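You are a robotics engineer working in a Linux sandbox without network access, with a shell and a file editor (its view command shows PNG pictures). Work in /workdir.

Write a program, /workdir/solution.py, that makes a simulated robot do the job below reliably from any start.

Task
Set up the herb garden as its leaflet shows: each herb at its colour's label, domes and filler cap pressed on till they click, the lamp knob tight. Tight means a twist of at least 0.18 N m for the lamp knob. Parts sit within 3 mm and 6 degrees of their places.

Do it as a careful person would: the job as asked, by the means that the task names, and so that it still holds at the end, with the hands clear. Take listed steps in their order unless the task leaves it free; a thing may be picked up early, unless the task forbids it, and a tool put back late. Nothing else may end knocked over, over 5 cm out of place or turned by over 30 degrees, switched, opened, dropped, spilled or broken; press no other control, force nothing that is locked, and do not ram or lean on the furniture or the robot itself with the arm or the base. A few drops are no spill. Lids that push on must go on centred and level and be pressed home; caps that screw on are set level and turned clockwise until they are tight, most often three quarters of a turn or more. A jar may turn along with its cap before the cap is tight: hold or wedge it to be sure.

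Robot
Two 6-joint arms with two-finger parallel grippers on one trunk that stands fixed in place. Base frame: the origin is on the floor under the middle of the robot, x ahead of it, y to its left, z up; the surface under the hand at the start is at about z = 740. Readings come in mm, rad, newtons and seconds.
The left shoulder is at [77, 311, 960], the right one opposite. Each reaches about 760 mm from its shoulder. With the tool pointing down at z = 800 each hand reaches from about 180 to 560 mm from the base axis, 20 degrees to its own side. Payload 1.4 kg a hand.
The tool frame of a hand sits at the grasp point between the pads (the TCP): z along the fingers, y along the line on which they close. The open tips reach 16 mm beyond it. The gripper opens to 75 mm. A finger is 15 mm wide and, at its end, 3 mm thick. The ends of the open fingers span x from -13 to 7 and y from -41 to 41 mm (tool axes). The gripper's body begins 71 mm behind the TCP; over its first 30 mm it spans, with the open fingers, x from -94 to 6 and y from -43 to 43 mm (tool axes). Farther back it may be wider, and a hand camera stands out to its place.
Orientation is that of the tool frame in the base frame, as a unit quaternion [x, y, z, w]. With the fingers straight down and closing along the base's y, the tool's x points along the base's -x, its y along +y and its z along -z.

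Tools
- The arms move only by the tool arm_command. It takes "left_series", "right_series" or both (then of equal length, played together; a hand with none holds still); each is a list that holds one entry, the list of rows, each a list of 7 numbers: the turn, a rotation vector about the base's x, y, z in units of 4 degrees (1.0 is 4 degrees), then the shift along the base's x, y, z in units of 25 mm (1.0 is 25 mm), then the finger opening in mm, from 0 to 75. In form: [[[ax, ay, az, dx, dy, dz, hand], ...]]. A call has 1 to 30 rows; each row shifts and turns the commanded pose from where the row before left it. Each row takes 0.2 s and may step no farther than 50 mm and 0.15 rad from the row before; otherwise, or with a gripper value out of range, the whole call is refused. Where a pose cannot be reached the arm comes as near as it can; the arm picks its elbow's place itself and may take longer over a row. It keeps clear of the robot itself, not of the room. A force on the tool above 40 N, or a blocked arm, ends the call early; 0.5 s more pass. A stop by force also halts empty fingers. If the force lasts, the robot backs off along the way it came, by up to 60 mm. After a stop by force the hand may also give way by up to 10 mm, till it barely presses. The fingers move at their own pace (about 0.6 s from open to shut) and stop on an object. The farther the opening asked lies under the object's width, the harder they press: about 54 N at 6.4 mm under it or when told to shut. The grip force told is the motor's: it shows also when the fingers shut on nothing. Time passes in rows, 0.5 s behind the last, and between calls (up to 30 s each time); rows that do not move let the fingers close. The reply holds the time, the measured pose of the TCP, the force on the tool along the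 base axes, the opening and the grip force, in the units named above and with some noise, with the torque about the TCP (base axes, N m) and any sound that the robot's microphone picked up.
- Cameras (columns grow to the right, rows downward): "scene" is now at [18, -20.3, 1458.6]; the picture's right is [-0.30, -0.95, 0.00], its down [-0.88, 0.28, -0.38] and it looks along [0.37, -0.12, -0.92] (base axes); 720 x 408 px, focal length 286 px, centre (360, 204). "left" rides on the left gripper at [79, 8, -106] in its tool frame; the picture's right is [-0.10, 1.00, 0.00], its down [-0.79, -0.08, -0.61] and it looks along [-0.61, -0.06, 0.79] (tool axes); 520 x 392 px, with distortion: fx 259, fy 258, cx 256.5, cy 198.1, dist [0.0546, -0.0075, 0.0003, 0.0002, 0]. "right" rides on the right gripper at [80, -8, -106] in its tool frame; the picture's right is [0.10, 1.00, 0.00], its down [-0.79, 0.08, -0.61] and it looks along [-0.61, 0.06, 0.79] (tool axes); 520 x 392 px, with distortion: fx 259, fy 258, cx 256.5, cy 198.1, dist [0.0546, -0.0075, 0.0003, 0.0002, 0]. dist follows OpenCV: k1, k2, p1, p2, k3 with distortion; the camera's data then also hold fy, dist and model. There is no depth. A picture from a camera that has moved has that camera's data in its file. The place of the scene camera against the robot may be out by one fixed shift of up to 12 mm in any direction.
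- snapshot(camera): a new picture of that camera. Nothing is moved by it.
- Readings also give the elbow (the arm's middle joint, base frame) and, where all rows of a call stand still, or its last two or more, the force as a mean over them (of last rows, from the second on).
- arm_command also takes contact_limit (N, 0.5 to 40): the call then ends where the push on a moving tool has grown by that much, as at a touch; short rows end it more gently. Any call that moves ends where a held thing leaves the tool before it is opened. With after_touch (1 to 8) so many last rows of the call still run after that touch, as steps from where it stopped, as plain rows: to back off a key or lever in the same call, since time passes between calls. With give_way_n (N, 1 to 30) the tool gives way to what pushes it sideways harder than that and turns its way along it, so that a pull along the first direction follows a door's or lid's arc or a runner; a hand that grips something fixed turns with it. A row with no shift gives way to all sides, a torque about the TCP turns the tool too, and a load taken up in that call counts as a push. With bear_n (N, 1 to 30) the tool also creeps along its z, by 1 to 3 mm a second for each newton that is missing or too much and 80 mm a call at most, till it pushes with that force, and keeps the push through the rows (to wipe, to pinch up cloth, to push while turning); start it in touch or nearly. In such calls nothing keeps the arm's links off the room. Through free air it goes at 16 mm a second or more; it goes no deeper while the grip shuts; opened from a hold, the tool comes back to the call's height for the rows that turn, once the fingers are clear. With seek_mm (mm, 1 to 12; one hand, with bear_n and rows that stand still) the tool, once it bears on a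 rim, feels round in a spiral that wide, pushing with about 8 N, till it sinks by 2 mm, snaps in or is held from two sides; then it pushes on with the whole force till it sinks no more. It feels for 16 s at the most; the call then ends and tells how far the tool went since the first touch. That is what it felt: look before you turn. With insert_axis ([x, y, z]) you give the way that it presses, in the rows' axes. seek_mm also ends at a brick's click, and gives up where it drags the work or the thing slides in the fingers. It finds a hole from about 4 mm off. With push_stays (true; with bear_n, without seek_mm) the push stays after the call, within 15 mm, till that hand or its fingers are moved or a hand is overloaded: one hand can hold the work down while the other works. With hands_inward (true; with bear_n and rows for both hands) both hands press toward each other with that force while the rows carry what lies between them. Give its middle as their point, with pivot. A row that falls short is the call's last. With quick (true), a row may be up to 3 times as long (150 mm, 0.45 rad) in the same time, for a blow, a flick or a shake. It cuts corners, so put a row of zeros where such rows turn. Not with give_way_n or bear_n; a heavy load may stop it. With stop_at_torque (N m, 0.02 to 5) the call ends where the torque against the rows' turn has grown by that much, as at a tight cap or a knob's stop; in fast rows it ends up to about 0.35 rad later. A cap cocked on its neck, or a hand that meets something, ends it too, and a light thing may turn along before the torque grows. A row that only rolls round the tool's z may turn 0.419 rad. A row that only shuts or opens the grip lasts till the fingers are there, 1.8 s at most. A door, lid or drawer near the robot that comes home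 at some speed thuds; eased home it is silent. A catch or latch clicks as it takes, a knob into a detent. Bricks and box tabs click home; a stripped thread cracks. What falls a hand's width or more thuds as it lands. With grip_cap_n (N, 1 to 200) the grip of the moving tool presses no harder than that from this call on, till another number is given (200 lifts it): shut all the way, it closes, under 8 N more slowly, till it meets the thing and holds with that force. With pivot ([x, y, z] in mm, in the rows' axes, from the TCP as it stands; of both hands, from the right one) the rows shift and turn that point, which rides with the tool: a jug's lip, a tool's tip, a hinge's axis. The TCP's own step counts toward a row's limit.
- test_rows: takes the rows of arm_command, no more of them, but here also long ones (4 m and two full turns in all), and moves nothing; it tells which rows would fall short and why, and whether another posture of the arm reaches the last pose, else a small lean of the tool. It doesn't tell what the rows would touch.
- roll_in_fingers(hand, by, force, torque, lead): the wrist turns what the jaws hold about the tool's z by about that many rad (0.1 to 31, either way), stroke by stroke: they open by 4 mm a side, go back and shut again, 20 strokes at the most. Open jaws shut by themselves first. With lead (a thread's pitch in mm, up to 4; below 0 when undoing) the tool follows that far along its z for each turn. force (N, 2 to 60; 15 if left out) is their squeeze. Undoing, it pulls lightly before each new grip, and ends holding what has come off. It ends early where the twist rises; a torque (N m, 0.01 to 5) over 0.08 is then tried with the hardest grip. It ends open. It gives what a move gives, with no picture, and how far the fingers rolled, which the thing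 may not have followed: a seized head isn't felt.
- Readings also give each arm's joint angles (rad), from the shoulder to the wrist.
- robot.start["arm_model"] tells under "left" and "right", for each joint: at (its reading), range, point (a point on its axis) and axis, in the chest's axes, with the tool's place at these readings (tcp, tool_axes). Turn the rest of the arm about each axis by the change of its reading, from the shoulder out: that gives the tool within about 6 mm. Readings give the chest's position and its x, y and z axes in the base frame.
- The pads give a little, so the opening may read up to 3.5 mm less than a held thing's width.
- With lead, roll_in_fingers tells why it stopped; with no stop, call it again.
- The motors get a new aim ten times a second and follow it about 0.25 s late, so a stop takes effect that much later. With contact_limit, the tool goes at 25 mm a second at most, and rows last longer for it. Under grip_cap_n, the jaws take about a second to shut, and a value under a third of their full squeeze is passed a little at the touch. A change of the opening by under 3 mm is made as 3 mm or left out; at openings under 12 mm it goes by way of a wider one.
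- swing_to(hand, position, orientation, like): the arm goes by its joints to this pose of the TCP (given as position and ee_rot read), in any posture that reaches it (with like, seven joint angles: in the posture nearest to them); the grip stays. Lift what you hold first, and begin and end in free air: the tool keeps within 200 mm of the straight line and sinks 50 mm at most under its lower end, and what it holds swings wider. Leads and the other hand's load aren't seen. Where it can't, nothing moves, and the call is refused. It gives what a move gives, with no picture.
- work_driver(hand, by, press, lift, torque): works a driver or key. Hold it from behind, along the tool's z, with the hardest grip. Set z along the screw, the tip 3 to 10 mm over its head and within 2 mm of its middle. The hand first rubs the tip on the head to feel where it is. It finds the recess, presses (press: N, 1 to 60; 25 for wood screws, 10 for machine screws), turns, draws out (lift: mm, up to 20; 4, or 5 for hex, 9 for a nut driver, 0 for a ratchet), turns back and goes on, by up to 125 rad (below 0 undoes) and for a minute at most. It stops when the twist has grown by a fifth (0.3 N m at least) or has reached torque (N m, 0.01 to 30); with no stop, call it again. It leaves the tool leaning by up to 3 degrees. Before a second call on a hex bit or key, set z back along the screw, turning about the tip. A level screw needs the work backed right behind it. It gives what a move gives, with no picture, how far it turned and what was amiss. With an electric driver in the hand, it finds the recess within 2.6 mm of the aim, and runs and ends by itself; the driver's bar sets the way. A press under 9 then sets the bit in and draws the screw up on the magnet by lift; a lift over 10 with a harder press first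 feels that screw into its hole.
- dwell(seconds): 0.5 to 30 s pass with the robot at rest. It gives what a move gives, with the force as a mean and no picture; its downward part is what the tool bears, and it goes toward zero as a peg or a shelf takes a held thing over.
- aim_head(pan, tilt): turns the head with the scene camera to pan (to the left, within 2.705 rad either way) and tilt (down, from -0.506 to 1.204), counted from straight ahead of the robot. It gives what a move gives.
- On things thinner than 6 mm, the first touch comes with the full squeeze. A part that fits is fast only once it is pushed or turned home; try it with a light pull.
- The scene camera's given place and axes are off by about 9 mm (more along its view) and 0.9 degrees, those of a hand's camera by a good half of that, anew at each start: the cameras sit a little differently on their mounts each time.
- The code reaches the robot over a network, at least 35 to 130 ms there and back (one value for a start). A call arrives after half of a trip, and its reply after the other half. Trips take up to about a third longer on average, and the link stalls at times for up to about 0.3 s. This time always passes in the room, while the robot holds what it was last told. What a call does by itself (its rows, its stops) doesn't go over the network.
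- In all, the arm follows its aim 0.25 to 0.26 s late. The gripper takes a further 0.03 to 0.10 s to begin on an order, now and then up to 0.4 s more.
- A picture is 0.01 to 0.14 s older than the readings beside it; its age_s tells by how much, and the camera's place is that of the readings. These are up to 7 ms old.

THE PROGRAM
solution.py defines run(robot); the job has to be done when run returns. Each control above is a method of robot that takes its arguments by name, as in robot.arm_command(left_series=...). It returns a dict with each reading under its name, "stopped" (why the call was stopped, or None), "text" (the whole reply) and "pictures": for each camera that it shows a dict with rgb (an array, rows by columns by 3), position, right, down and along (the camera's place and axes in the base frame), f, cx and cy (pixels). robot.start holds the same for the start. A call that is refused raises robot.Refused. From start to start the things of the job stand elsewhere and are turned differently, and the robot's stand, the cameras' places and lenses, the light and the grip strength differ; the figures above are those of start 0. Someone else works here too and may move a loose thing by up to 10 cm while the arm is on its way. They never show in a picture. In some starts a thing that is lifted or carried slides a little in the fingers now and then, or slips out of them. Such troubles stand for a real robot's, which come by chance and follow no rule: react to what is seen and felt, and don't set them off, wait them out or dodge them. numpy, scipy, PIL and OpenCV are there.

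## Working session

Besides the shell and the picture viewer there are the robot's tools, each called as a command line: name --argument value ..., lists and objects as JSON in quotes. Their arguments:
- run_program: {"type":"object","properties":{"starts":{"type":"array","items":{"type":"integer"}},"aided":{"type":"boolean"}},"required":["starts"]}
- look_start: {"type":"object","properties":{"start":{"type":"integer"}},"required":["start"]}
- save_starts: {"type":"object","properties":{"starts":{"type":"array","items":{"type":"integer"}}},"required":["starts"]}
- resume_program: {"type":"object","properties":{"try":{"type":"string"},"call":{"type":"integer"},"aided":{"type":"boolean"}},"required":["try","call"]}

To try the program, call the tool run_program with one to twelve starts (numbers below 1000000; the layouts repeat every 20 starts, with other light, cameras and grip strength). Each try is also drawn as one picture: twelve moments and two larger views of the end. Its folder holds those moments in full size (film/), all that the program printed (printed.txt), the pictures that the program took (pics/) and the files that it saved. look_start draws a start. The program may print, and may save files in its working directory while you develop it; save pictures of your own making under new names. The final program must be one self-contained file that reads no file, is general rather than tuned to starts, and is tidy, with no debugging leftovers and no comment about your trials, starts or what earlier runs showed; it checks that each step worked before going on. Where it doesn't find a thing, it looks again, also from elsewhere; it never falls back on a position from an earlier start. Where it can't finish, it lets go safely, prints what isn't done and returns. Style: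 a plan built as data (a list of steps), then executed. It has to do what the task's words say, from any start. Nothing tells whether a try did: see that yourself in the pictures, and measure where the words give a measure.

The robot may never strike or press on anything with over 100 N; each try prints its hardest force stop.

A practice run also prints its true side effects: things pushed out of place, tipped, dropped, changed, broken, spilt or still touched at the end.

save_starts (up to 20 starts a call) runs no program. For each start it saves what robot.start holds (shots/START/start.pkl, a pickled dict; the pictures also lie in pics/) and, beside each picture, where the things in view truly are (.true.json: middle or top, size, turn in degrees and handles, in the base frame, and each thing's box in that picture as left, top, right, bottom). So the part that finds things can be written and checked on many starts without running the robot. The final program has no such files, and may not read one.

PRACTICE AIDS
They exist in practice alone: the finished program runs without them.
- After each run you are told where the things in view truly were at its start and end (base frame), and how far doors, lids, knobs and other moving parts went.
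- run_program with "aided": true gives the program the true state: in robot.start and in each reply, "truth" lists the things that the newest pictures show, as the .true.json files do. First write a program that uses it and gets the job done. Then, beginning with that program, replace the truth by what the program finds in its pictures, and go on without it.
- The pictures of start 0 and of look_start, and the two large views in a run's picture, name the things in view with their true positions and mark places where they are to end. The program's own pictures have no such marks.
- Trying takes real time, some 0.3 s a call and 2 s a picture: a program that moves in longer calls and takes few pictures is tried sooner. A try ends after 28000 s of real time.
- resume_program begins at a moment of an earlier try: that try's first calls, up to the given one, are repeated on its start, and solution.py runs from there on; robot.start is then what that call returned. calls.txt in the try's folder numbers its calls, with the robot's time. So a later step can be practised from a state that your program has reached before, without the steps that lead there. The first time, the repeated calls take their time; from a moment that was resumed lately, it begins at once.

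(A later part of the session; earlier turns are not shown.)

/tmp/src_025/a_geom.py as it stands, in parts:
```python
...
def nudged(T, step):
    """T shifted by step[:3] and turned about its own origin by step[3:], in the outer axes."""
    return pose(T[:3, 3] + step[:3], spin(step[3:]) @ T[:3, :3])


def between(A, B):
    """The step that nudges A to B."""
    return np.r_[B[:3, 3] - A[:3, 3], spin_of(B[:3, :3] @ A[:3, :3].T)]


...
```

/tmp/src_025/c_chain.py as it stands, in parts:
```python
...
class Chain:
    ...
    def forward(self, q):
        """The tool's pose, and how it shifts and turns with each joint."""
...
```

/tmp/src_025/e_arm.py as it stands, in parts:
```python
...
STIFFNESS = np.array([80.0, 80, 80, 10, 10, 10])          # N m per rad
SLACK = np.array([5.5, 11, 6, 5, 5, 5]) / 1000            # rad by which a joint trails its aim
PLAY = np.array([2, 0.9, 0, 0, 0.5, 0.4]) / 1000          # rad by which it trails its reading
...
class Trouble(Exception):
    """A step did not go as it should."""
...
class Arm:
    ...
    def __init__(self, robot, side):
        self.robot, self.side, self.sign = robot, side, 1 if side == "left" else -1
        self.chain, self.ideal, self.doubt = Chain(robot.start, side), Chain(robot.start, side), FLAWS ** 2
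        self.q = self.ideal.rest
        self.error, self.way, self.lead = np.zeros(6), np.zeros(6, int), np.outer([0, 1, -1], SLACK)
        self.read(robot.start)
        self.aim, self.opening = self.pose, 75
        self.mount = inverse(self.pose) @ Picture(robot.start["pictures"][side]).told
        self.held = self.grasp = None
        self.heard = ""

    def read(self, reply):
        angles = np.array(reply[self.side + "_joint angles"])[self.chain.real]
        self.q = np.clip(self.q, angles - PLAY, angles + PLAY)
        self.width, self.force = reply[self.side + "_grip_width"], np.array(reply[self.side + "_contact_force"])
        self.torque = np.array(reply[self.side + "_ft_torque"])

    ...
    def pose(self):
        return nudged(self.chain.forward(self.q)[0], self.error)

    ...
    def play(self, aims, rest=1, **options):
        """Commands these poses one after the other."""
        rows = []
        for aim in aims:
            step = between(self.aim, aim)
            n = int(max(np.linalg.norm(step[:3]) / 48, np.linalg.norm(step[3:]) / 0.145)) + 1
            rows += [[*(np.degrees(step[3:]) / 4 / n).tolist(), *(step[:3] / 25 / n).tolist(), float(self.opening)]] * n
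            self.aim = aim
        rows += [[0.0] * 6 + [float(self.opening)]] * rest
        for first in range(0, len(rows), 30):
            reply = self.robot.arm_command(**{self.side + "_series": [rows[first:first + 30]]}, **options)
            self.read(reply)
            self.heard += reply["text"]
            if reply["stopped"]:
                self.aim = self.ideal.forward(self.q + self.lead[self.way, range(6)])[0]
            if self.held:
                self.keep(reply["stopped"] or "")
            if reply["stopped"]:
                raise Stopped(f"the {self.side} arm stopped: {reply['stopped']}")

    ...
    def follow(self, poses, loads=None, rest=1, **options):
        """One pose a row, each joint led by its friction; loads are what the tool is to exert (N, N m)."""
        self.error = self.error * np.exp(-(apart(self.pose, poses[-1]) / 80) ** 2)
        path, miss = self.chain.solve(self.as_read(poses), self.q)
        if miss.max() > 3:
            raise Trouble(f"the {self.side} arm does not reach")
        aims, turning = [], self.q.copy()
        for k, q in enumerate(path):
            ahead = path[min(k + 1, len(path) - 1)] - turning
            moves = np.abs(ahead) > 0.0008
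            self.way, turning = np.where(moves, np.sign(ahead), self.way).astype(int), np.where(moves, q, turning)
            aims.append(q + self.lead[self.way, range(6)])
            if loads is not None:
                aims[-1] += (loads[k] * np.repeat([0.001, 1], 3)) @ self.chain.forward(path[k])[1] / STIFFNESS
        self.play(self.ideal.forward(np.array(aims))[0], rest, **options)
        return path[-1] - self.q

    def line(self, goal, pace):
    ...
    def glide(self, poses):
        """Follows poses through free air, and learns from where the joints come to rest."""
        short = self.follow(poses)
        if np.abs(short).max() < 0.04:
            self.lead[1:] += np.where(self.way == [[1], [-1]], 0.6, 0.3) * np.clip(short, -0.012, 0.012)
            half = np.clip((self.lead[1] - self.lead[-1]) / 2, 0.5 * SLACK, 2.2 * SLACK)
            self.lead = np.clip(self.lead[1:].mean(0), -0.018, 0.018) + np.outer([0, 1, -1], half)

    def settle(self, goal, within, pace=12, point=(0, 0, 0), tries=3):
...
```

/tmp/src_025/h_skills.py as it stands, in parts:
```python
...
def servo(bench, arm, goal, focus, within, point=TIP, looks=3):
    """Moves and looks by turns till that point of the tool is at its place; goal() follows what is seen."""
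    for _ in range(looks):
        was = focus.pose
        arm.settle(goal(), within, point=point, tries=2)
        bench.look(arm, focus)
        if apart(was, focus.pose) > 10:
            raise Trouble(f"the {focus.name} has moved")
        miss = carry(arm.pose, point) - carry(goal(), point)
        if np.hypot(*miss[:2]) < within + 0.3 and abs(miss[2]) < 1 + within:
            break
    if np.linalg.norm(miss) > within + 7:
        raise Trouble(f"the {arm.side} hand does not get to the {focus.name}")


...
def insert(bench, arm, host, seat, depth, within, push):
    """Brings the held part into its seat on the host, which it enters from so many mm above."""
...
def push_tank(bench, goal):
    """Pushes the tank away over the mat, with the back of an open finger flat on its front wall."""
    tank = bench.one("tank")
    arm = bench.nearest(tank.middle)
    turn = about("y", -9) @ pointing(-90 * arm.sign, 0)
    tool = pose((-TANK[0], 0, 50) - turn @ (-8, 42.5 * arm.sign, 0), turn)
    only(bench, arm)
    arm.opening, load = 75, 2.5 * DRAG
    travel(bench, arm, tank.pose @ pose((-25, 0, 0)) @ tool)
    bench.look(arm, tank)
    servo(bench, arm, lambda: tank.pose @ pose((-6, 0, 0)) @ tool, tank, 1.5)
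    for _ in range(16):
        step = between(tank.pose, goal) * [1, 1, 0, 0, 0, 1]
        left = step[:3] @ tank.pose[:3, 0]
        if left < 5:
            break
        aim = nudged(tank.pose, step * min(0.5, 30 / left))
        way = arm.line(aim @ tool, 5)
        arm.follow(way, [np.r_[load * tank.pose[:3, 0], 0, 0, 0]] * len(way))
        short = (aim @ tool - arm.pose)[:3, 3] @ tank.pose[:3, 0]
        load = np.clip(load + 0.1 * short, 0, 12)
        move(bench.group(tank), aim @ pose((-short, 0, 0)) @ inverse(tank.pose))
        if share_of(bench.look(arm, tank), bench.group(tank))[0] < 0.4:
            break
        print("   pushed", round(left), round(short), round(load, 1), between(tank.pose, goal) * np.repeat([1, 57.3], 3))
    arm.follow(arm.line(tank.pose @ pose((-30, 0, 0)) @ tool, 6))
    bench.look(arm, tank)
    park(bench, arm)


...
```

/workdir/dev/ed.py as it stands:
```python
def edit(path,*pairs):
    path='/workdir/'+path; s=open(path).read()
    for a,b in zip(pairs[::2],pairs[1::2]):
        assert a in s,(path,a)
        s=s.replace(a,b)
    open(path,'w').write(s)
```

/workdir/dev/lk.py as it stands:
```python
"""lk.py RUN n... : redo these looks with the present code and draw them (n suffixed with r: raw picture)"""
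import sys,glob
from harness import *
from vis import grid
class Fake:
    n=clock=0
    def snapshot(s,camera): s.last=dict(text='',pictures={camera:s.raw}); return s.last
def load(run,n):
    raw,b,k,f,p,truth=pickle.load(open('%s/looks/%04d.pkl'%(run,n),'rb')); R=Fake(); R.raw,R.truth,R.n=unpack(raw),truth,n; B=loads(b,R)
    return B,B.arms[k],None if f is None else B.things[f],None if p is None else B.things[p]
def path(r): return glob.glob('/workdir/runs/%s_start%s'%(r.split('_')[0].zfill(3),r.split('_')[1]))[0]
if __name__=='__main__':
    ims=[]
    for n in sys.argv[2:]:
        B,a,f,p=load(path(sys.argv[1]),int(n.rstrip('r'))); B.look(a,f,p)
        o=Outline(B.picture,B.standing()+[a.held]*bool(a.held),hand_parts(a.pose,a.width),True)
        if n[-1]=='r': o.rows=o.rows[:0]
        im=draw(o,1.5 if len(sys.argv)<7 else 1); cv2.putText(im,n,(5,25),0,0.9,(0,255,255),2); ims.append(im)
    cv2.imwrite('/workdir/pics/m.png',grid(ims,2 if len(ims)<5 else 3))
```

```bash
cd /workdir; cat src/h_trouble.py src/i_job.py; cat dev/harness.py; cat dev/st.sh dev/ed.py; cat solution.py
```

```text
from h_skills import *

# ---------------------------------------------------------------- after a trouble


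def glance(bench, place, height, aside):
    """A view from so high over a place, turned aside from the arm's own direction: the picture, and what hides things."""
    arm = bench.nearest(place)
    only(bench, arm)
    arm.opening = 75
    yaw = aside + np.degrees(np.arctan2(*(place[:2] - arm.chain.points[0, :2])[::-1]))
    travel(bench, arm, pose(place + height * UP, pointing(yaw, 0)))
    bench.look(arm)
    return bench.picture, bench.standing() + hand_parts(arm.pose, arm.width)


def rate(thing, T, views, spread):
    """(merit, pose) of a guess at a thing's pose, once it is fitted to some views."""
    guess = Thing(thing.name, T, thing.shape)
    views = [(picture, [guess], screens) for picture, screens in views]
    fit(views, [Freedom([guess], spread)], (5, 4, 3), (3, 2), placed=False)
    merits = []
    for view in views:
        share, count = Outline(*view, True).agreement()[guess]
        merits.append(share * count / (count + 6) + 0.6 * max(likeness(view[0], guess.shape, guess.pose[None], 0)[0], 0.3))
    return np.mean(merits), guess.pose


def guesses(bench, thing, view, place, reach, likely=()):
    """The best (merit, pose) that a view offers for a thing, within reach of a place or at one of the likely poses."""
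    relief, poses = Relief(bench), list(likely)
    for stance in thing.kind.stances():
        folds = thing.kind.folds if abs(stance[2, 2]) > 0.9 else 1
        found = search(view[0], thing.shape, folds, raised(stance, bench.level), *np.clip(place[:2] + [[-reach], [reach]], *REGION),
                       1, lambda T: relief.ground(T, thing.shape))
        poses += [T for score, T in found[:3] if score > 0.2]
    rated = [rate(thing, T, [view], loose(3, 1, 2, 6)) for T in poses]
    twins = [other.middle for other in bench.standing() if other.name == thing.name]
    rated = [(merit, T) for merit, T in rated if all(np.linalg.norm(carry(T, thing.shape.middle) - at) > 15 for at in twins)]
    return sorted(rated, key=lambda pair: -pair[0])[:5]


def seek(bench, thing, likely=()):
    """Looks for a lost thing, from where it was last outward, and makes sure of it from a second side."""
    likely = [thing.pose, *likely] + ([thing.stand.pose] if thing.stand else [])
    last = np.r_[np.clip(thing.middle[:2], *bench.extent), bench.level + 30]
    places = [np.array((x, y, last[2])) for x in np.linspace(*bench.extent[:, 0], 5)[1::2] for y in np.linspace(*bench.extent[:, 1], 9)[1::2]]
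    places = [last] + sorted(places, key=lambda place: np.linalg.norm(place - last))
    for k, place in enumerate(places[:1] + places + places[1:]):
        aside = 30 * (-1) ** (k + k // (len(places) + 1))
        view = glance(bench, place, 120, aside)
        rated = guesses(bench, thing, view, place, 150, likely)
        print("  glance", place, [round(float(merit), 2) for merit, _ in rated])
        if rated and rated[0][0] > 0.75:
            place = carry(rated[0][1], thing.shape.middle)
            second = glance(bench, place, 85, -aside)
            rated += guesses(bench, thing, second, place, 25)
            merit, T = max((rate(thing, T, [view, second], loose(4, 4, 6, 8)) for _, T in rated), key=lambda pair: pair[0])
            print("  second", round(merit, 2), T[:3, 3], round(lean_of(T)))
            if merit > 0.85:
                thing.pose, thing.lost = T, False
                if lean_of(T) < 8 and abs(T[2, 3] - bench.level) < 4:
                    thing.pose = lying(T, bench.level)
                return True
    return False


def rid(bench, arm):
    """Leaves what the arm holds on a free place; failing that, on whatever is under it."""
    thing = arm.held
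    if thing.name == "tank":
        thing.pose = lying(thing.pose, bench.level)
        return let_go(arm)
    relief, grasp = Relief(bench, [thing]), Grasp(arm, inverse(arm.grasp), arm.width)
    for tipped in (0, 85, -85, 180):
        for _, place in free_places(bench, relief, thing, grasp, tipped):
            return put_down(bench, arm, place)
    drop = thing.pose[2, 3] - thing.shape.depth(thing.pose) - bench.level - relief.ground([thing.pose], thing.shape)[0]
    arm.follow(arm.line(raised(arm.pose, -max(drop, 0)), 6))
    thing.lost = True
    let_go(arm)


def recover(bench, keep=None, likely=()):
    """Frees the hands of all but the thing to keep, and finds what is lost."""
    for arm in bench.arms:
        if arm.held and arm.held is not keep:
            rid(bench, arm)
        if not arm.held and arm.opening == 0:
            let_go(arm)
    for thing in bench.things:
        if thing.lost and not seek(bench, thing, likely):
            if not (thing.shape.clear and likely):
                raise Trouble(f"the {thing.name} is not to be found")
            thing.pose, thing.lost = likely[0], False      # clear plastic doesn't show on the deck: it is felt for


def fetch(bench, thing, goal, rise):
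    """Picks a thing up to bring it to the goal, after setting it upright and within reach if need be."""
    for _ in range(5):
        if thing.upright and choose_grasp(bench, thing, goal, rise):
            break
        grasp = take(bench, thing, lambda: choose_turn(bench, thing))
        put_down(bench, grasp.arm, grasp.goal)
        recover(bench)
    return take(bench, thing, lambda: thing.upright and choose_grasp(bench, thing, goal, rise))
from h_trouble import *

# ---------------------------------------------------------------- the job

BEHIND = pose((178, 0, 0))                                # where the deck waits, from the tank


@dataclasses.dataclass
class Joint:
    """How a part goes onto its host. It enters `depth` mm above its seat, aimed to `within` mm, and may be pushed in
    with `push` N while it is held. rest is where it settles under its own weight, if that differs from the seat."""
    part: str
    seat: np.ndarray
    depth: float
    within: float
    push: float = 6
    clicks: bool = False
    host: str = "tank"
    rest: np.ndarray = None


def hold_deck(bench):
    """The arm that holds the deck, which it picks up if need be."""
    deck = bench.one("deck")
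    recover(bench, deck)
    holders = [arm for arm in bench.arms if arm.held is deck]
    return holders[0] if holders else fetch(bench, deck, raised(bench.site @ BEHIND, RIM), 0).arm


def lift_deck(bench):
    arm = hold_deck(bench)
    travel(bench, arm, raised(pose((0, arm.sign * 215, 0)) @ bench.site, 25) @ inverse(arm.grasp))


def bring_tank(bench):
    """Changes the tank's place for the deck's, where both hands reach all of it."""
    recover(bench, bench.one("deck"))
    if apart(bench.one("tank").pose, bench.site) > 15:
        draw_tank(bench, bench.site)
    if apart(bench.one("tank").pose, bench.site) > 20:
        raise Trouble("the tank has not come near enough")


def leave_deck(bench):
    put_down(bench, hold_deck(bench), bench.one("tank").pose @ BEHIND)


def return_tank(bench):
    recover(bench)
    push_tank(bench, bench.home)
    if apart(bench.one("tank").pose, bench.home) > 30:
        raise Trouble("the tank is not back in its place")


def rests_at(part, T):
    miss = inverse(T) @ part.pose
    turned = abs(np.sin(np.radians(yaw_of(miss) * part.kind.folds / 2)))
    return np.linalg.norm(miss[:3, 3]) < 3.5 and lean_of(miss) < 6 and turned < 0.1


def fit_in(bench, part, host, joint):
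    """Fetches a part, puts it into its seat and sees that it rests there. Tells which arm did it."""
    grasp = fetch(bench, part, host.pose @ joint.seat, joint.depth + 15)
    arm, turn = grasp.arm, pose(turn=about("z", yaw_of(inverse(host.pose @ joint.seat) @ grasp.goal)))
    if part.name == "deck":
        host.shape = TANK_IN_SHADE
    insert(bench, arm, host, joint.seat @ turn, joint.depth, joint.within, joint.push)
    left_at, rest = part.pose, (joint.seat if joint.rest is None else joint.rest) @ turn
    part.pose = host.pose @ rest
    let_go(arm)
    share, count = bench.look(arm, host, part)[part]
    print(" placed", part.name, round(share, 2), count, between(host.pose @ rest, part.pose) * np.repeat([1, 57.3], 3))
    if not part.shape.clear and count > 20 and (share < 0.55 or not rests_at(part, host.pose @ rest)):
        part.pose, part.lost = left_at, True
        raise Trouble(f"the {part.name} is not in its place")
    return arm


def build(bench, joint):
    """Builds one part on, unless it is on already."""
    host, rest = bench.one(joint.host), joint.seat if joint.rest is None else joint.rest
    name = bench.herbs[HOLES.index(tuple(rest[:2, 3]))] if joint.part == "plug" else joint.part

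    def distance(thing):
        return np.linalg.norm(between(thing.pose, host.pose @ rest)[:2])

    if any(thing.host and distance(thing) < 20 for thing in bench.named(name)):
        return
    recover(bench, likely=[host.pose @ T for T in [rest] + [pose((*hole, rest[2, 3])) for hole in HOLES]])
    part = min((thing for thing in bench.named(name) if not thing.host), key=distance)
    arm = bench.nearest(part.middle) if rests_at(part, host.pose @ rest) else fit_in(bench, part, host, joint)
    if name == "deck":
        move(bench.group(host), lying(part.pose, bench.level) @ inverse(host.pose))
    part.host, part.pose = host, host.pose @ rest
    try:
        for force in (24, 36):
            if joint.clicks and not bench.clicked():
                press(bench, arm, part, host, force)
    finally:
        part.host = None if joint.clicks and not bench.clicked() else host
    if not part.host:
        rid(bench, take(bench, part, lambda: choose_grasp(bench, part, part.pose, 30), blind=True).arm)
        raise Trouble(f"the {name} does not click")
    bench.hush()


def tighten(bench, joint):
    build(bench, joint)
    recover(bench)
    screw(bench, bench.one(joint.part))


def clear_hands(bench):
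    for arm in bench.arms:
        if arm.held:
            rid(bench, arm)
        if arm.opening == 0:
            let_go(arm)
        park(bench, arm)


KNOB = Joint("knob", pose((85.8, 0, 24.4), about("y", 2.3)), 8, 0.5, push=3, host="lamp")
PLAN = [
    ("find the parts", Bench.survey),
    ("lift the deck aside", lift_deck),
    ("draw the tank within reach", bring_tank),
    ("leave the deck behind the tank", leave_deck),
    ("filter into the tank", build, Joint("filter", pose((*FILTER_POCKET, FLOOR)), 11.7, 0.6, push=24)),
    ("pump into the tank", build, Joint("pump", pose((*PUMP_POCKET, FLOOR)), 10, 0.6, push=13)),
    ("deck onto the tank", build, Joint("deck", pose((0, 0, 51)), 7, 0.6)),
    ("filler cap pressed on", build, Joint("cap", pose((*FILLER, 55)), 8, 0.5, push=0, clicks=True)),
    *[("basket into the deck", build, Joint("basket", pose((*hole, 25)), 38, 1.5)) for hole in HOLES],
    *[("herb at its label", build, Joint("plug", pose((*hole, 28.7)), 44, 1.2, push=3)) for hole in HOLES],
    *[("dome pressed on", build, Joint("dome", pose((*hole, 65.8)), 7, 0.6, push=0, clicks=True)) for hole in HOLES],
    ("mast into its socket", build, Joint("mast", pose((*SOCKET, 12)), 44, 0.5, push=24)),
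    ("lamp onto the mast", build, Joint("lamp", pose((0, 0, 147.6)), 18, 0.5, rest=pose((-1.3, 0, 143.2), about("y", -3.3)))),
    ("knob onto its screw", build, KNOB),
    ("knob tight", tighten, KNOB),
    ("garden back to the tank's place", return_tank),
]


def attempt(bench, words, action, *arguments):
    """Does one step; after a trouble the step begins again from how things then stand."""
    for _ in range(6):
        try:
            action(bench, *arguments)
            return True
        except (Trouble, bench.robot.Refused) as trouble:
            print(f"{words}: {trouble}")
    return False


def run(robot):
    bench = Bench(robot)
    undone = [step[0] for step in itertools.dropwhile(lambda step: attempt(bench, *step), PLAN)]
    if not attempt(bench, "hands clear", clear_hands):
        undone.append("hands clear")
    print("not done: " + "; ".join(undone) if undone else "the herb garden is set up")
import sys,os,pickle,time,traceback,io,re; sys.path[:0]=['/workdir/src']
import numpy as np, cv2
import i_job as J
from i_job import *
from vis import draw,frame_of,NAMES
import h_skills,f_bench,h_trouble,g_way
np.set_printoptions(precision=1,suppress=True,linewidth=200)
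LOG=None
def short(s): return re.sub(r' +',' ',s).replace('[ ','[').replace(' ]',']').replace('-0. ','0 ').replace('. ',' ').replace('.]',']')
def log(*a): print(*a,file=LOG or sys.stdout,flush=True)
class Proxy:
    def __init__(s,r): s.r=r; s.start=r.start; s.Refused=r.Refused; s.n=0; s.truth=None; s.clock=0
    def __getattr__(s,k):
        f=getattr(s.r,k)
        def g(**kw):
            s.n+=1; rep=f(**kw)
            if rep.get('truth') is not None: s.truth=rep['truth']['things'] if isinstance(rep['truth'],dict) else rep['truth']
            s.clock=rep.get('clock',s.clock)
            for l in rep['text'].split('\n'):
                if any(w in l.lower() for w in('heard','crack','out of reach','click','thud','snap')): log('  SOUND',s.n,l[:300])
            if rep.get('stopped'): log('  STOP',s.n,rep['stopped'])
            s.last=rep
            return rep
        return g
SH={**{('s',n):k.shape for n,k in KIT.items()},**{('k',n):k for n,k in KIT.items()},('s','shade'):TANK_IN_SHADE}; ID={id(v):k for k,v in SH.items()}
def dumps(B):
    f=io.BytesIO(); p=pickle.Pickler(f); p.persistent_id=lambda o:'robot' if o is B.robot else 'none' if isinstance(o,Picture) else ID.get(id(o)); p.dump(B); return f.getvalue()
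def loads(b,R):
    p=pickle.Unpickler(io.BytesIO(b)); p.persistent_load=lambda k:R if k=='robot' else None if k=='none' else SH[k]; return p.load()
def true_of(truth,t,F):
    c=[carry(F,e['centre']) for e in truth or [] if e['name'].startswith(NAMES.get(t.name,'?'))]
    return min(c,key=lambda p:np.linalg.norm(p-t.middle)) if c else None
def pack(raw): return {**{k:v for k,v in raw.items() if k!='rgb'},'rgb':cv2.imencode('.png',np.asarray(raw['rgb']))[1]}
def unpack(raw): return {**raw,'rgb':cv2.imdecode(raw['rgb'],1)}
_look=Bench.look; D=np.repeat([1,57.3],3)
def look(B,arm,focus=None,placed=None):
    R=B.robot; p0=arm.pose; g0=arm.grasp; f0=focus.pose if focus else None; before=dumps(B)
    sh=_look(B,arm,focus,placed)
    f=sys._getframe(1)
    while f.f_code.co_name in('servo','behold','<lambda>'): f=f.f_back
    s='%d %.0fs %s %s tcp%s y%.0f t%.0f fix%s w%.1f %.2f'%(R.n,R.clock,f.f_code.co_name,arm.side[0],arm.pose[:3,3].round(),yaw_of(arm.pose),np.degrees(np.arcsin(arm.pose[2,0]))*-1,between(p0,arm.pose)*D,arm.width,share_of(sh,B.standing(),100)[0])
    if focus: s+=' | %s %.2f/%d d%s'%(focus.name,*share_of(sh,B.group(focus)),(between(f0,focus.pose)*D)[[0,1,5]])
    part=arm.held or placed
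    if part:
        s+=' | %s %.2f/%d'%(part.name,*sh[part])
        if arm.held and np.abs(g0-arm.grasp).max()>1e-4: s+=' SLID%s'%(between(g0,arm.grasp)*D)
        rel=inverse(B.named('tank')[0].pose)@part.pose; s+=' rel%s'%(rel[:3,3])
    for t in (focus,part):
        if t is not None and hasattr(B,'F') and true_of(R.truth,t,B.F) is not None and t.name not in('tank','lamp'): s+=' E:%s%s'%(t.name[:3],t.middle-true_of(R.truth,t,B.F))
    log(short(s))
    if LOG:
        os.makedirs('looks',exist_ok=True)
        ix=lambda t:None if t is None else B.things.index(t)
        pickle.dump((pack(R.last['pictures'][arm.side]),before,B.arms.index(arm),ix(focus),ix(placed),R.truth),open('looks/%04d.pkl'%R.n,'wb'))
    return sh
Bench.look=look
_snap=Bench.snap
def snap(B,c):
    p=_snap(B,c)
    if LOG and sys._getframe(1).f_code.co_name=='survey':
        os.makedirs('looks',exist_ok=True); pickle.dump((pack(B.robot.last['pictures'][c]),dumps(B),c,B.robot.truth),open('looks/s%04d.pkl'%B.robot.n,'wb'))
    return p
Bench.snap=snap
_print=print
def both(*a,**k):
    log('P',short(' '.join(map(str,a))))
    if LOG and not str(a[0]).startswith(' '): _print(str(a[0])[:110])
J.print=h_skills.print=f_bench.print=h_trouble.print=g_way.print=both
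def main(robot,resume=None,first=0,last=99,after=None,before=None,file=None):
    global LOG
    LOG=open('log.txt','w'); R=Proxy(robot); t0=time.time()
    try:
        if resume: b,R.n=pickle.load(open(f'/workdir/runs/{resume}/state{file or first}.pkl','rb')); B=loads(b,R)
        else: B=Bench(R); pickle.dump(dict(R.start),open('start.pkl','wb'))
        if before: before(B)
        for k,step in list(enumerate(J.PLAN))+[(len(J.PLAN),None)]:
            if k<first: continue
            if k==1: B.F,*q=frame_of([(t.name,t.pose) for t in B.things]); log('survey level %.1f'%B.level,np.array(q),[carry(inverse(B.F),t.pose[:3,3]) for t in B.named('mat')])
            pickle.dump((dumps(B),R.n),open(f'state{k}.pkl','wb')); log('== STEP',k,'call',R.n,step and step[0])
            if k>last or step is None: break
            if not J.attempt(B,*step): print('GAVE UP at',k,step[0]); break
        if after: after(B)
        J.attempt(B,'clear',J.clear_hands)
    except Exception: traceback.print_exc(limit=-3,file=sys.stdout); log(traceback.format_exc())
    print('calls',R.n,'clock %.0f real %.0f'%(R.clock,time.time()-t0))
#!/bin/bash
# st.sh RUN_START step [maxlines] [width]
awk -v s="$2" '/^== STEP/{p=($3==s)} p' /workdir/runs/$(printf %03d ${1%_*})_start${1#*_}/log.txt | sed -E 's/ fix\[([^ ]+ [^ ]+ [^ ]+)[^]]*\]/ f[\1]/' | cut -c1-${4:-200} | head -${3:-40}
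def edit(path,*pairs):
    path='/workdir/'+path; s=open(path).read()
    for a,b in zip(pairs[::2],pairs[1::2]):
        assert a in s,(path,a)
        s=s.replace(a,b)
    open(path,'w').write(s)
import sys; sys.path[:0]=['/workdir/src','/workdir/dev']
import harness
def run(robot):
    harness.main(robot)
```

```bash
cd /workdir; cat dev/t44.py | head -60; sed -n 1,12p runs/025_start5/calls.txt; ls runs/025_start5; grep -n "^== STEP" runs/025_start5/log.txt | awk '{print $3,$5}' | tr '\n' ';'
```

```text
from lk import *
T=pickle.load(open('/tmp/t38.pkl','rb'))
np.set_printoptions(precision=2,suppress=True,linewidth=200)
H0=np.array([4.8,14.4,5.5,3.8,4,3.6])/1000
SEQ=[]
for s in T:
    out,stops=T[s]
    for side in('left','right'):
        first=min([n for n,l in stops if side in l]+[1e9]); R=[]; prev=None
        for e in out:
            if e['side']==side and e['n']<first:
                I,J=e['ideal'].forward(e['q']); d=between(I,e['aim'])
                contact=e['fn']=='insert' and prev is not None and e['n']-prev['n']==2 or e['fn'] in('draw_tank','push_tank','screw') or e['n']-(prev or e)['n']==2 and e['w']<prev['w']-3
                if not contact and np.linalg.norm(d[:3])<20: R.append((e,I,J,d,prev and prev['lead']))
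                prev=e
        SEQ.append(R)
def score(res): res=np.array(res); return np.percentile(res,[50,75,90,97])
print('present',score([np.linalg.norm((d-J@l[e['way'],range(6)])[:3]) for R in SEQ for e,I,J,d,l in R if l is not None]))
def kal(qc,qr,qh,r,rr,p0=3,ph=0.2,reach=0,rj=0):
    res=[]
    for R in SEQ:
        x=np.r_[np.zeros(6),H0]; P=np.diag(np.r_[np.repeat([p0,p0/300],3),ph*H0]**2)
        for e,I,J,d,l in R:
            g=np.ones(6); g[1]=1+reach*(np.linalg.norm(I[:2,3]-e['ideal'].points[0,:2])/450-1)
            H=np.c_[np.eye(6),J*e['way']*g]; m=d-H@x; res.append(np.linalg.norm(m[:3]))
            N=np.diag(np.repeat([r,rr],3)**2)+(J*(rj*H0)**2)@J.T; S=H@P@H.T
            su=m@np.linalg.solve(S+N,m); K=P@H.T@np.linalg.inv(S+N*(1+su/6)); x=x+K@m; P=P-K@H@P+np.diag(np.r_[np.repeat([qc,qr],3),qh*H0]**2)
    return score(res)
for a in[(0,0,0,1,.004),(.1,.0003,0.01,1,.004),(.3,.001,0.01,1,.004),(.6,.002,0.01,1,.004),(.3,.001,0.05,1,.004),(.3,.001,0.1,1,.004)]: print(a,kal(*a))
for re in(.3,.6,1): print('reach',re,kal(.1,.0003,.02,1,.004,reach=re))
for rj in(.2,.4): print('rj',rj,kal(.1,.0003,.02,.5,.002,reach=.6,rj=rj),kal(.3,.001,.05,.5,.002,reach=.6,rj=rj))
def simple(g,H=H0,cl=4):
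    res=[]
    for R in SEQ:
        c=np.zeros(6)
        for e,I,J,d,l in R:
            m=d-c-J@(H*e['way']); res.append(np.linalg.norm(m[:3])); c+=g*np.clip(m,-cl*np.repeat([1,1/250],3),cl*np.repeat([1,1/250],3))
    return score(res)
for g in(.1,.2,.3,.4,.5,.7): print('simple',g,simple(g),simple(g,cl=2.5))
# joint 2 by reach and by size of last move
rows=[]
for R in SEQ:
    pq=None
    for e,I,J,d,l in R:
        dq=np.linalg.solve(J,d)
        if pq is not None and e['q'][2]>0.9: rows.append((np.linalg.norm(I[:2,3]-e['ideal'].points[0,:2]),e['way'][1],1000*(dq[1]+dq[2]/2),abs(e['q'][1]-pq[1]),e['fn']=='fit_in'))
        pq=e['q']
rows=np.array(rows)
for lo,hi in((0,380),(380,440),(440,500),(500,700)):
    for a,b in((0.003,0.03),(0.03,9)):
        r=rows[(rows[:,0]>=lo)&(rows[:,0]<hi)&(rows[:,3]>a)&(rows[:,3]<=b)]
        print(lo,hi,a,[(w,(r[:,1]==w).sum(),np.percentile(r[r[:,1]==w,2],[15,50,85]).round()) for w in(1,-1) if (r[:,1]==w).any()])
1 1.8 s arm_command
2 4.6 s arm_command
3 5.7 s aim_head
4 5.8 s snapshot
5 19.6 s arm_command
6 20.6 s arm_command
7 20.7 s snapshot
8 22.4 s arm_command
9 23.4 s arm_command
10 23.4 s snapshot
11 25.1 s arm_command
12 26.1 s arm_command
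calls.txt
film
film.png
log.txt
looks
pics
printed.txt
solution.py
start.pkl
state0.pkl
state1.pkl
state10.pkl
state11.pkl
state12.pkl
state13.pkl
state14.pkl
state15.pkl
state16.pkl
state17.pkl
state18.pkl
state19.pkl
state2.pkl
state20.pkl
state21.pkl
state22.pkl
state23.pkl
state24.pkl
state25.pkl
state3.pkl
state4.pkl
state5.pkl
state6.pkl
state7.pkl
state8.pkl
state9.pkl
0 0;1 30;2 42;3 67;4 77;5 108;6 133;7 157;8 200;9 227;10 258;11 282;12 303;13 384;14 405;15 428;16 452;17 489;18 534;19 652;20 695;21 765;22 794;23 825;24 945;25 971;
```

```bash
cd /workdir; for s in 0 2 4 5 6 7 8 9 10 12 13; do echo "--- $s"; bash dev/st.sh 25_$s 24 60 150 | grep -E "pushed|moved|STOP|^P " | cut -c1-110 | head -14; done
```

```text
--- 0
P garden back to the tank's place: the right hand does not get to the tank
P garden back to the tank's place: the right hand does not get to the tank
P garden back to the tank's place: the right hand does not get to the tank
P garden back to the tank's place: the right hand does not get to the tank
P garden back to the tank's place: the right hand does not get to the tank
P garden back to the tank's place: the right hand does not get to the tank
--- 2
P  pushed 160 27 10.2 [157.1 -7.1 0 0 0 -0]
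P  pushed 157 -3 9.8 [124.1 -8.7 0 0 0 0.5]
P  pushed 124 9 10.8 [104.2 -7.4 0 0 0 0]
P  pushed 104 -13 9.5 [60.9 -9 0 0 0 0.4]
P  pushed 61 9 10.4 [41 -8.4 0 0 0 -0.1]
P  pushed 41 -13 9.1 [8.3 -8.5 0 0 0 -0.6]
P  pushed 8 3 9.4 [8.2 -8.1 0 0 0 -0.7]
P  pushed 8 3 9.7 [8.2 -7.9 0 0 0 -0.6]
P  pushed 8 3 10.0 [7.9 -7.8 0 0 0 -0.6]
P  pushed 8 3 10.4 [7.8 -7.7 0 0 0 -0.6]
P  pushed 8 3 10.6 [7.7 -7.6 0 0 0 -0.6]
P  pushed 8 3 10.9 [7.5 -7.6 0 0 0 -0.6]
P  pushed 7 2 11.1 [7.1 -7.4 0 0 0 -0.6]
P  pushed 7 3 11.4 [7.2 -7.4 0 0 0 -0.6]
--- 4
P  pushed 158 15 9.0 [142.4 -1.8 0 0 0 -1.2]
P  pushed 142 -3 8.7 [108.7 -3 0 0 0 -1.3]
P  pushed 109 16 10.4 [94.6 -2.5 0 0 0 -1.3]
P  pushed 94 -4 10.0 [60.6 -4.8 0 0 0 -0.7]
P  pushed 60 0 10.0 [31.2 -4.9 0 0 0 -0.9]
P  pushed 31 8 10.8 [24.5 -4 0 0 0 -1.6]
P  pushed 24 -16 9.2 [-3.7 -4.9 0 0 0 -1.7]
--- 5
P  pushed 158 7 8.2 [136.4 -3.1 0 0 0 -2.5]
P  pushed 136 4 8.7 [111 -4.6 0 0 0 -2.3]
P  pushed 111 17 10.4 [97.4 -4.1 0 0 0 -2.5]
P  pushed 97 0 10.4 [67.3 -6.2 0 0 0 -2.3]
P  pushed 67 0 10.3 [38.8 -8.9 0 0 0 -2.4]
P  pushed 38 -2 10.1 [17.3 -5.7 0 0 0 -2]
P  moved tank 0.29 [0.6, np.float64(0.72)] [-0.3 10.4 0]
P  pushed 17 -16 8.5 [-6.8 -13.8 0 0 0 -2.7]
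--- 6
P  pushed 159 27 10.2 [157.1 -3.9 0 0 0 -1.4]
P  pushed 157 3 10.5 [131.2 -7.4 0 0 0 -0.6]
P  pushed 131 -8 9.7 [93.3 -9 0 0 0 0.2]
P  pushed 93 12 10.9 [76 -8.4 0 0 0 -0.3]
P  pushed 76 -5 10.3 [40.4 -4.8 0 0 0 0.1]
P  pushed 40 -4 9.9 [16.9 -4 0 0 0 -0.3]
P  pushed 17 3 10.3 [12.5 -3.4 0 0 0 -0.1]
P  pushed 13 6 10.9 [12.5 -3.7 0 0 0 -0.2]
P  pushed 12 5 11.4 [12.2 -3.1 0 0 0 -0]
P  pushed 12 5 11.8 [11.9 -3 0 0 0 -0.2]
P  pushed 12 5 12.0 [11.8 -3 0 0 0 -0.1]
P  pushed 12 5 12.0 [11.3 -2.7 0 0 0 -0]
P  pushed 11 5 12.0 [11.1 -2.5 0 0 0 -0]
P  pushed 11 5 12.0 [11 -2.5 0 0 0 -0.1]
--- 7
P garden back to the tank's place: the right hand does not get to the tank
P garden back to the tank's place: the right hand does not get to the tank
P garden back to the tank's place: the right hand does not get to the tank
P garden back to the tank's place: the right hand does not get to the tank
P  pushed 163 11 8.6 [144.4 -5.2 0 0 0 -0.8]
P  pushed 144 10 9.6 [124.3 -5.1 0 0 0 -1.1]
P  pushed 124 7 10.3 [101.8 -4.6 0 0 0 -1.3]
P  pushed 102 5 10.8 [77.4 -5 0 0 0 -1.3]
P  pushed 77 0 10.8 [48.1 -5 0 0 0 -3]
P  pushed 48 1 10.9 [26.1 -5.6 0 0 0 -3.4]
P  pushed 26 -9 9.9 [4.6 -6.6 0 0 0 -4]
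--- 8
P  pushed 158 16 9.1 [144.1 -3.1 0 0 0 -1]
P  pushed 144 -10 8.1 [103.9 -4.4 0 0 0 -1.5]
P  pushed 104 13 9.4 [86.2 -3.5 0 0 0 -1.7]
P  pushed 86 -8 8.6 [47.2 -3.7 0 0 0 -1.5]
P  pushed 47 3 8.9 [26.7 -2.7 0 0 0 -1.4]
P  pushed 27 -2 8.7 [10.2 -1.9 0 0 0 -1.7]
P  pushed 10 5 9.2 [9.8 -1.2 0 0 0 -1.6]
P  pushed 10 -25 6.8 [-21.1 -2.3 0 0 0 -1.2]
--- 9
P  pushed 154 3 7.8 [127.1 -1.8 0 0 0 -1.5]
P  pushed 127 3 8.1 [99.8 -1.9 0 0 0 -1.8]
P  pushed 100 -6 7.5 [63.4 -2.3 0 0 0 -1.4]
P  pushed 63 12 8.7 [45 -2 0 0 0 -1.3]
P  pushed 45 5 9.2 [26.7 -3 0 0 0 -1]
P  pushed 27 -2 9.0 [10.7 -3 0 0 0 -1.2]
P  pushed 11 -1 8.9 [3.1 -2.9 0 0 0 -1.4]
--- 10
P  pushed 161 4 7.9 [135.6 -5.7 0 0 0 -0.3]
P  pushed 136 2 8.2 [108.3 -6 0 0 0 0]
P  pushed 108 17 9.9 [95.1 -4.4 0 0 0 -0.6]
P  pushed 95 6 10.5 [71.8 -5.1 0 0 0 -0.8]
P  pushed 72 -2 10.3 [40.3 -5.2 0 0 0 -0.1]
P  pushed 40 -3 9.9 [17.9 -4.4 0 0 0 -0.4]
P  pushed 18 7 10.7 [17.7 -4.1 0 0 0 -0.3]
P  pushed 18 8 11.5 [17.7 -3.7 0 0 0 -0.2]
P  pushed 18 7 12.0 [17.4 -3.6 0 0 0 -0.3]
P  pushed 17 8 12.0 [17.3 -3.6 0 0 0 -0.3]
P  pushed 17 7 12.0 [17.2 -3.5 0 0 0 -0.2]
P  pushed 17 7 12.0 [17.1 -3.5 0 0 0 -0.2]
P  pushed 17 7 12.0 [16.7 -3.2 0 0 0 -0.3]
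P  pushed 17 7 12.0 [16.5 -3.2 0 0 0 -0.1]
--- 12
P  pushed 161 -1 7.4 [130.5 -4.8 0 0 0 -1.1]
P  pushed 130 12 8.6 [112.3 -3.9 0 0 0 -1.3]
P  pushed 112 -10 7.7 [71.8 -5.1 0 0 0 -1.3]
P  pushed 72 11 8.7 [51.8 -3.3 0 0 0 -1]
P  pushed 52 -3 8.5 [22.7 -3.3 0 0 0 -1.8]
P  pushed 23 12 9.6 [22.5 -2.5 0 0 0 -1.7]
P  pushed 22 12 10.8 [22.6 -2.1 0 0 0 -1.7]
P  pushed 22 -20 8.8 [-9.7 -4.5 0 0 0 -1.8]
--- 13
P  pushed 160 6 8.1 [135.9 -6.2 0 0 0 -0.5]
P  pushed 136 5 8.6 [111.4 -5.9 0 0 0 -0.5]
P  pushed 111 -2 8.4 [79.5 -5.4 0 0 0 -0.6]
P  pushed 80 0 8.4 [49.8 -4.3 0 0 0 -0.9]
P  pushed 50 -2 8.3 [23 -3.5 0 0 0 -1.1]
P  pushed 23 -2 8.1 [8.8 -2.8 0 0 0 -1.6]
P  pushed 9 5 8.5 [8.7 -3.1 0 0 0 -1.7]
P  pushed 9 5 9.1 [8.9 -2.6 0 0 0 -1.7]
P  pushed 9 4 9.5 [8.5 -2.2 0 0 0 -1.6]
P  pushed 8 -30 6.5 [-28.2 -3.9 0 0 0 -1.1]
```

```bash
cd /workdir; cat > /tmp/e1.py <<'EOF'
import sys; sys.path.insert(0,'/workdir/dev')
from ed import edit
edit('src/e_arm.py',
"SLACK = np.array([5.5, 11, 6, 5, 5, 5]) / 1000            # rad by which a joint trails its aim",
"SLACK = np.array([4.8, 14.4, 5.5, 3.8, 4, 3.6]) / 1000    # rad by which a joint trails its aim",
"""        self.error, self.way, self.lead = np.zeros(6), np.zeros(6, int), np.outer([0, 1, -1], SLACK)
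        self.read(robot.start)
        self.aim, self.opening = self.pose, 75
""","""        self.error, self.way, self.sag = np.zeros((3, 6))
        self.read(robot.start)
        self.aim, self.opening = self.told, 75
""",
"""        self.width, self.force = reply""",
"""        self.told = pose(reply[self.side + "_position"], Rotation.from_quat(reply[self.side + "_ee_rot"]).as_matrix())
        self.width, self.force = reply""",
"self.aim = self.ideal.forward(self.q + self.lead[self.way, range(6)])[0]","self.aim = self.told",
"np.where(moves, np.sign(ahead), self.way).astype(int),","np.where(moves, np.sign(ahead), self.way),",
"aims.append(q + self.lead[self.way, range(6)])","aims.append(q + self.way * SLACK)",
"""        self.play(self.ideal.forward(np.array(aims))[0], rest, **options)
        return path[-1] - self.q
""","""        self.play([nudged(aim, self.sag) for aim in self.ideal.forward(np.array(aims))[0]], rest, **options)
        return between(*self.ideal.forward(np.array([self.q, path[-1]]))[0])
""",
'''        """Follows poses through free air, and learns from where the joints come to rest."""
        short = self.follow(poses)
        if np.abs(short).max() < 0.04:
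            self.lead[1:] += np.where(self.way == [[1], [-1]], 0.6, 0.3) * np.clip(short, -0.012, 0.012)
            half = np.clip((self.lead[1] - self.lead[-1]) / 2, 0.5 * SLACK, 2.2 * SLACK)
            self.lead = np.clip(self.lead[1:].mean(0), -0.018, 0.018) + np.outer([0, 1, -1], half)
''','''        """Follows poses through free air, and learns from where the tool comes to rest."""
        most = np.repeat([4, 0.016], 3)
        self.sag = np.clip(self.sag + 0.3 * np.clip(self.follow(poses), -most, most), -4 * most, 4 * most)
''')
edit('src/h_skills.py',
"""    for _ in range(looks):
        was = focus.pose
""","""    for done in range(1, looks + 3):
        was = focus.pose
""",
"""        if np.hypot(*miss[:2]) < within + 0.3 and abs(miss[2]) < 1 + within:
            break
    if np.linalg.norm(miss) > within + 7:
        raise Trouble(f"the {arm.side} hand does not get to the {focus.name}")
""","""        spare = 0 if done < looks else 2 if done < looks + 2 else 6
        if np.hypot(*miss[:2]) < within + 0.3 + spare and abs(miss[2]) < 1 + within + spare:
            return
    raise Trouble(f"the {arm.side} hand does not get to the {focus.name}")
""",
"if left < 5:","if left < 14:")
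edit('src/i_job.py','bench.home) > 30','bench.home) > 40')
EOF
python3 /tmp/e1.py; bash dev/st.sh 25_11 6 60 210; grep -n "deck" start0/pics/000_scene.json | head; ls shots | head -30
```

```text
== STEP 6 call 158 deck onto the tank
161 247s take r tcp[581 -38 813] y1 t33 f[0.1 -2.9 -1.4] w26.5 0.91 | deck 0.98/591 d[-0.1 0.7 -0.3] E:dec[0.7 0.4 4]
165 251s take r tcp[579 -36 780] y1 t33 f[-0.4 -0.6 0.1] w26.5 0.81 | deck 0.95/541 d[-0.1 -0.3 0.1] E:dec[0.6 0.1 4]
167 253s take r tcp[580 -36 780] y1 t33 f[0 0.1 0.3] w9.5 0.81 | deck 0.92/526 d[-0.1 0.1 -0.1] E:dec[0.5 0.1 4]
170 259s insert r tcp[397 -37 851] y1 t32 f[0.4 0.4 0.4] w9.5 0.90 | tank 0.00/0 d[0 0 0] | deck 0.87/952 rel[-2.5 0.2 70.9] E:dec[0 0.3 3.9]
173 262s insert r tcp[397 -39 838] y1 t33 f[-0.6 0.5 0.2] w9.5 0.73 | tank 0.05/152 d[0.2 0 -0.1] | deck 0.91/956 rel[-2.3 -1.8 58.4] E:dec[0.3 0.3 3.4]
176 265s insert r tcp[398 -36 839] y1 t33 f[0.5 -0.3 -0.4] w9.5 0.74 | tank 0.08/116 d[-0.2 0.1 -0.2] | deck 0.92/958 rel[-1 1.3 59.5] E:dec[0.3 -0.5 3.5]
179 268s insert r tcp[399 -36 843] y1 t33 f[-0.8 0.6 0] w9.5 0.79 | tank 0.03/58 d[0 0 0] | deck 0.92/946 rel[-0.8 1.4 63.1] E:dec[0.5 -0.4 4.1]
181 271s insert r tcp[404 -38 837] y0 t35 f[0.6 -0.2 0.6] w9.5 0.92 | tank 0.00/0 d[0 0 0] | deck 0.94/946 rel[5.4 -1.3 57.6] E:dec[0.3 0.1 3.6]
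185 274s insert r tcp[402 -36 839] y1 t33 f[-0.6 0 -0.7] w9.5 0.82 | tank 0.00/30 d[0 0 0] | deck 0.94/958 rel[2.2 1.4 59.4] E:dec[0.5 -0.4 3.4]
188 277s insert r tcp[403 -39 842] y1 t34 f[0.6 0.5 1.2] w9.5 0.92 | tank 0.00/0 d[0 0 0] | deck 0.94/945 rel[3.5 -2.2 61.8] E:dec[0.7 0 3.8]
191 279s insert r tcp[401 -38 839] y1 t33 f[0.1 -0.6 -1.3] w9.5 0.81 | tank 0.00/59 d[0 0 0] | deck 0.93/946 rel[1.3 -1.1 59.3] E:dec[0.7 0.3 3.3]
193 282s insert r tcp[403 -33 837] y1 t34 f[-0.1 0.5 0.9] w9.5 0.88 | tank 0.00/4 d[0 0 0] | deck 0.94/959 rel[4.3 4.4 57.4] E:dec[0.4 0.3 3.4]
197 286s insert r tcp[399 -36 842] y1 t33 f[0.3 -0.4 -0.3] w9.5 0.80 | tank 0.02/52 d[-0.3 -0.1 0.2] | deck 0.94/948 rel[-0.5 1.4 62.6] E:dec[0.5 0.3 3.6]
200 288s insert r tcp[395 -36 839] y1 t33 f[0.1 0.4 0.2] w9.5 0.74 | tank 0.05/172 d[-0.2 -0.1 0.5] | deck 0.94/957 rel[-3.6 1.1 59.3] E:dec[0.2 0 3.3]
203 292s insert r tcp[398 -37 843] y1 t34 f[-0.6 0.5 0.1] w9.5 0.80 | tank 0.05/52 d[0 0 0] | deck 0.93/947 rel[-0.5 0.2 63] E:dec[0.1 0.2 4]
205 294s insert r tcp[398 -36 838] y2 t34 f[-0.1 -0.1 0.1] w9.5 0.75 | tank 0.16/161 d[0.2 0 0] | deck 0.93/958 rel[-0.6 1.1 57.9] E:dec[0.2 0 3.9]
209 299s insert r tcp[400 -37 841] y1 t33 f[-0.1 -0.4 -0.5] w9.5 0.86 | tank 0.00/25 d[0 0 -0] | deck 0.93/948 rel[1 -0.1 61.4] E:dec[0 -0.1 3.4]
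212 302s insert r tcp[399 -37 840] y2 t33 f[0.7 -0.4 -0.1] w9.5 0.74 | tank 0.00/84 d[0 0 -0] | deck 0.92/951 rel[-0.5 0.6 60.5] E:dec[0.5 0.6 3.5]
214 304s insert r tcp[400 -36 838] y2 t33 f[0.1 0 0.3] w9.5 0.74 | tank 0.08/104 d[0.3 0 0] | deck 0.94/958 rel[0.5 1.7 58] E:dec[0.7 0.7 4]
218 308s insert r tcp[399 -38 841] y2 t33 f[-0.2 0.6 0.3] w9.5 0.76 | tank 0.00/77 d[0.1 0 -0.1] | deck 0.93/948 rel[-1 -0.6 61.6] E:dec[0.5 0.3 3.6]
221 310s insert r tcp[399 -39 840] y1 t33 f[-0.4 0 -0.4] w9.5 0.74 | tank 0.08/110 d[0.5 0 0.1] | deck 0.93/947 rel[-1.3 -1.8 59.7] E:dec[0.7 0.2 3.7]
223 312s insert r tcp[400 -38 840] y1 t33 f[0.1 0.1 0.3] w9.5 0.76 | tank 0.00/75 d[0 0 0] | deck 0.93/949 rel[0 -0.6 60.3] E:dec[0 0.4 3.3]
225 315s insert r tcp[403 -37 838] y1 t34 f[-0.1 -0.5 -0.5] w9.5 0.82 | tank 0.00/32 d[0 0 0] | deck 0.93/958 rel[3.4 -0.1 58] E:dec[0 0.9 4]
228 318s insert r tcp[404 -37 842] y2 t33 f[0.2 0.3 0.2] w9.5 0.92 | tank 0.00/0 d[0 0 0] | deck 0.93/949 rel[3.7 0.3 62.4] E:dec[0.6 0.3 3.4]
230 320s insert r tcp[407 -37 837] y1 t34 f[-0.4 -0.4 -0.9] w9.5 0.89 | tank 0.00/0 d[0 0 0] | deck 0.93/959 rel[7.2 0.5 57.7] E:dec[0.9 0.7 3.7]
234 323s insert r tcp[396 -37 842] y2 t33 f[0.3 0.4 0.7] w9.5 0.76 | tank 0.10/129 d[0.1 -0.1 0.2] | deck 0.92/947 rel[-3.8 0.1 62.5] E:dec[0.2 -0.1 3.5]
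236 326s insert r tcp[399 -36 837] y2 t34 f[0.2 -0.1 0.6] w9.5 0.75 | tank 0.07/149 d[-0.5 0.2 -0.9] | deck 0.89/958 rel[-0.2 0.7 57.2] E:dec[0.1 -0.1 3.2]
240 330s insert r tcp[402 -36 841] y1 t33 f[-0.3 0 -0.6] w9.5 0.91 | tank 0.00/0 d[0 0 0] | deck 0.87/950 rel[2.7 1.6 61.4] E:dec[0.2 0.8 3.4]
243 333s insert r tcp[402 -35 841] y1 t33 f[0.4 -0.2 0.4] w9.5 0.92 | tank 0.00/0 d[0 0 0] | deck 0.88/950 rel[2.5 1.8 61.5] E:dec[0 -0.1 3.5]
246 335s insert r tcp[400 -37 839] y1 t33 f[-0.2 -0.2 -0.9] w9.5 0.74 | tank 0.00/88 d[0 0 -0] | deck 0.87/948 rel[0 0 59.5] E:dec[0.6 0.3 3.5]
248 338s insert r tcp[401 -36 838] y1 t33 f[0 0.2 0.5] w9.5 0.75 | tank 0.00/84 d[0 0 -0] | deck 0.94/958 rel[1.4 1.4 58] E:dec[0.8 0.6 4]
252 342s insert r tcp[397 -39 840] y1 t33 f[0 0.4 0.3] w9.5 0.75 | tank 0.10/128 d[-0.1 -0.1 0.5] | deck 0.94/944 rel[-2.5 -1.9 60.7] E:dec[1 0.1 3.7]
255 344s insert r tcp[398 -39 841] y1 t33 f[0.3 -0.3 0.3] w9.5 0.75 | tank 0.09/106 d[0.2 -0.1 0.2] | deck 0.93/947 rel[-1.8 -1.3 61.2] E:dec[0.8 0.6 4.2]
P  moved tank 0.09 [0.6, np.float64(1.0)] [17.3 14.5 0]
257 347s insert r tcp[399 -38 838] y2 t34 f[0 0 -0.5] w9.5 0.91 | tank 1.00/1 d[17.2 14.5 -0.3] | deck 0.86/958 rel[-17.4 -14.5 58] E:dec[0.6 0.6 4]
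261 353s insert r tcp[404 -36 843] y2 t30 f[-0.6 0.1 -0.5] w9.5 0.88 | tank 0.87/29 d[0.3 1.6 0.2] | deck 0.71/944 rel[-15.2 -15.8 63.1] E:dec[1.2 0.9 3]
264 356s insert r tcp[404 -36 843] y2 t30 f[0.2 -0.5 -0.1] w9.5 0.87 | tank 0.75/56 d[0.3 2.1 -2.1] | deck 0.68/944 rel[-14.7 -18.5 63.3] E:dec[0.5 0.9 3.2]
267 359s insert r tcp[403 -34 844] y1 t30 f[0.2 -0.5 -0.1] w9.5 0.84 | tank 0.61/91 d[-0.1 1.6 -2.4] | deck 0.62/948 rel[-15.6 -19.5 64.2] E:dec[0.8 0.2 3.2]
P deck onto the tank: the right hand does not get to the tank
P  moved tank 0.16 [0.6, np.float64(0.61)] [0.2 -8.4 0]
270 369s put_down r tcp[520 -164 834] y-90 t-50 f[1.8 -0.2 2.1] w9.5 0.62 | deck 0.55/956 rel[92.5 -112.5 79.5] E:dec[5.8 -2.2 4.7]
272 372s put_down r tcp[521 -165 828] y-90 t-51 f[0.2 -1.2 -0.3] w9.5 0.61 | deck 0.55/958 rel[93.6 -114.4 74] E:dec[5.9 -2 4.8]
274 374s put_down r tcp[522 -165 827] y-91 t-51 f[0.1 -0.3 0.1] w9.5 0.62 | deck 0.61/957 rel[94.2 -114.4 73.4] E:dec[6.3 -2 5.1]
P deck onto the tank: the right arm does not reach
P deck onto the tank: the right arm does not reach
P deck onto the tank: the right arm does not reach
P deck onto the tank: the right arm does not reach
P deck onto the tank: the right arm does not reach
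0
1
10
11
12
13
14
15
16
17
18
19
2
3
4
5
6
7
8
9
```

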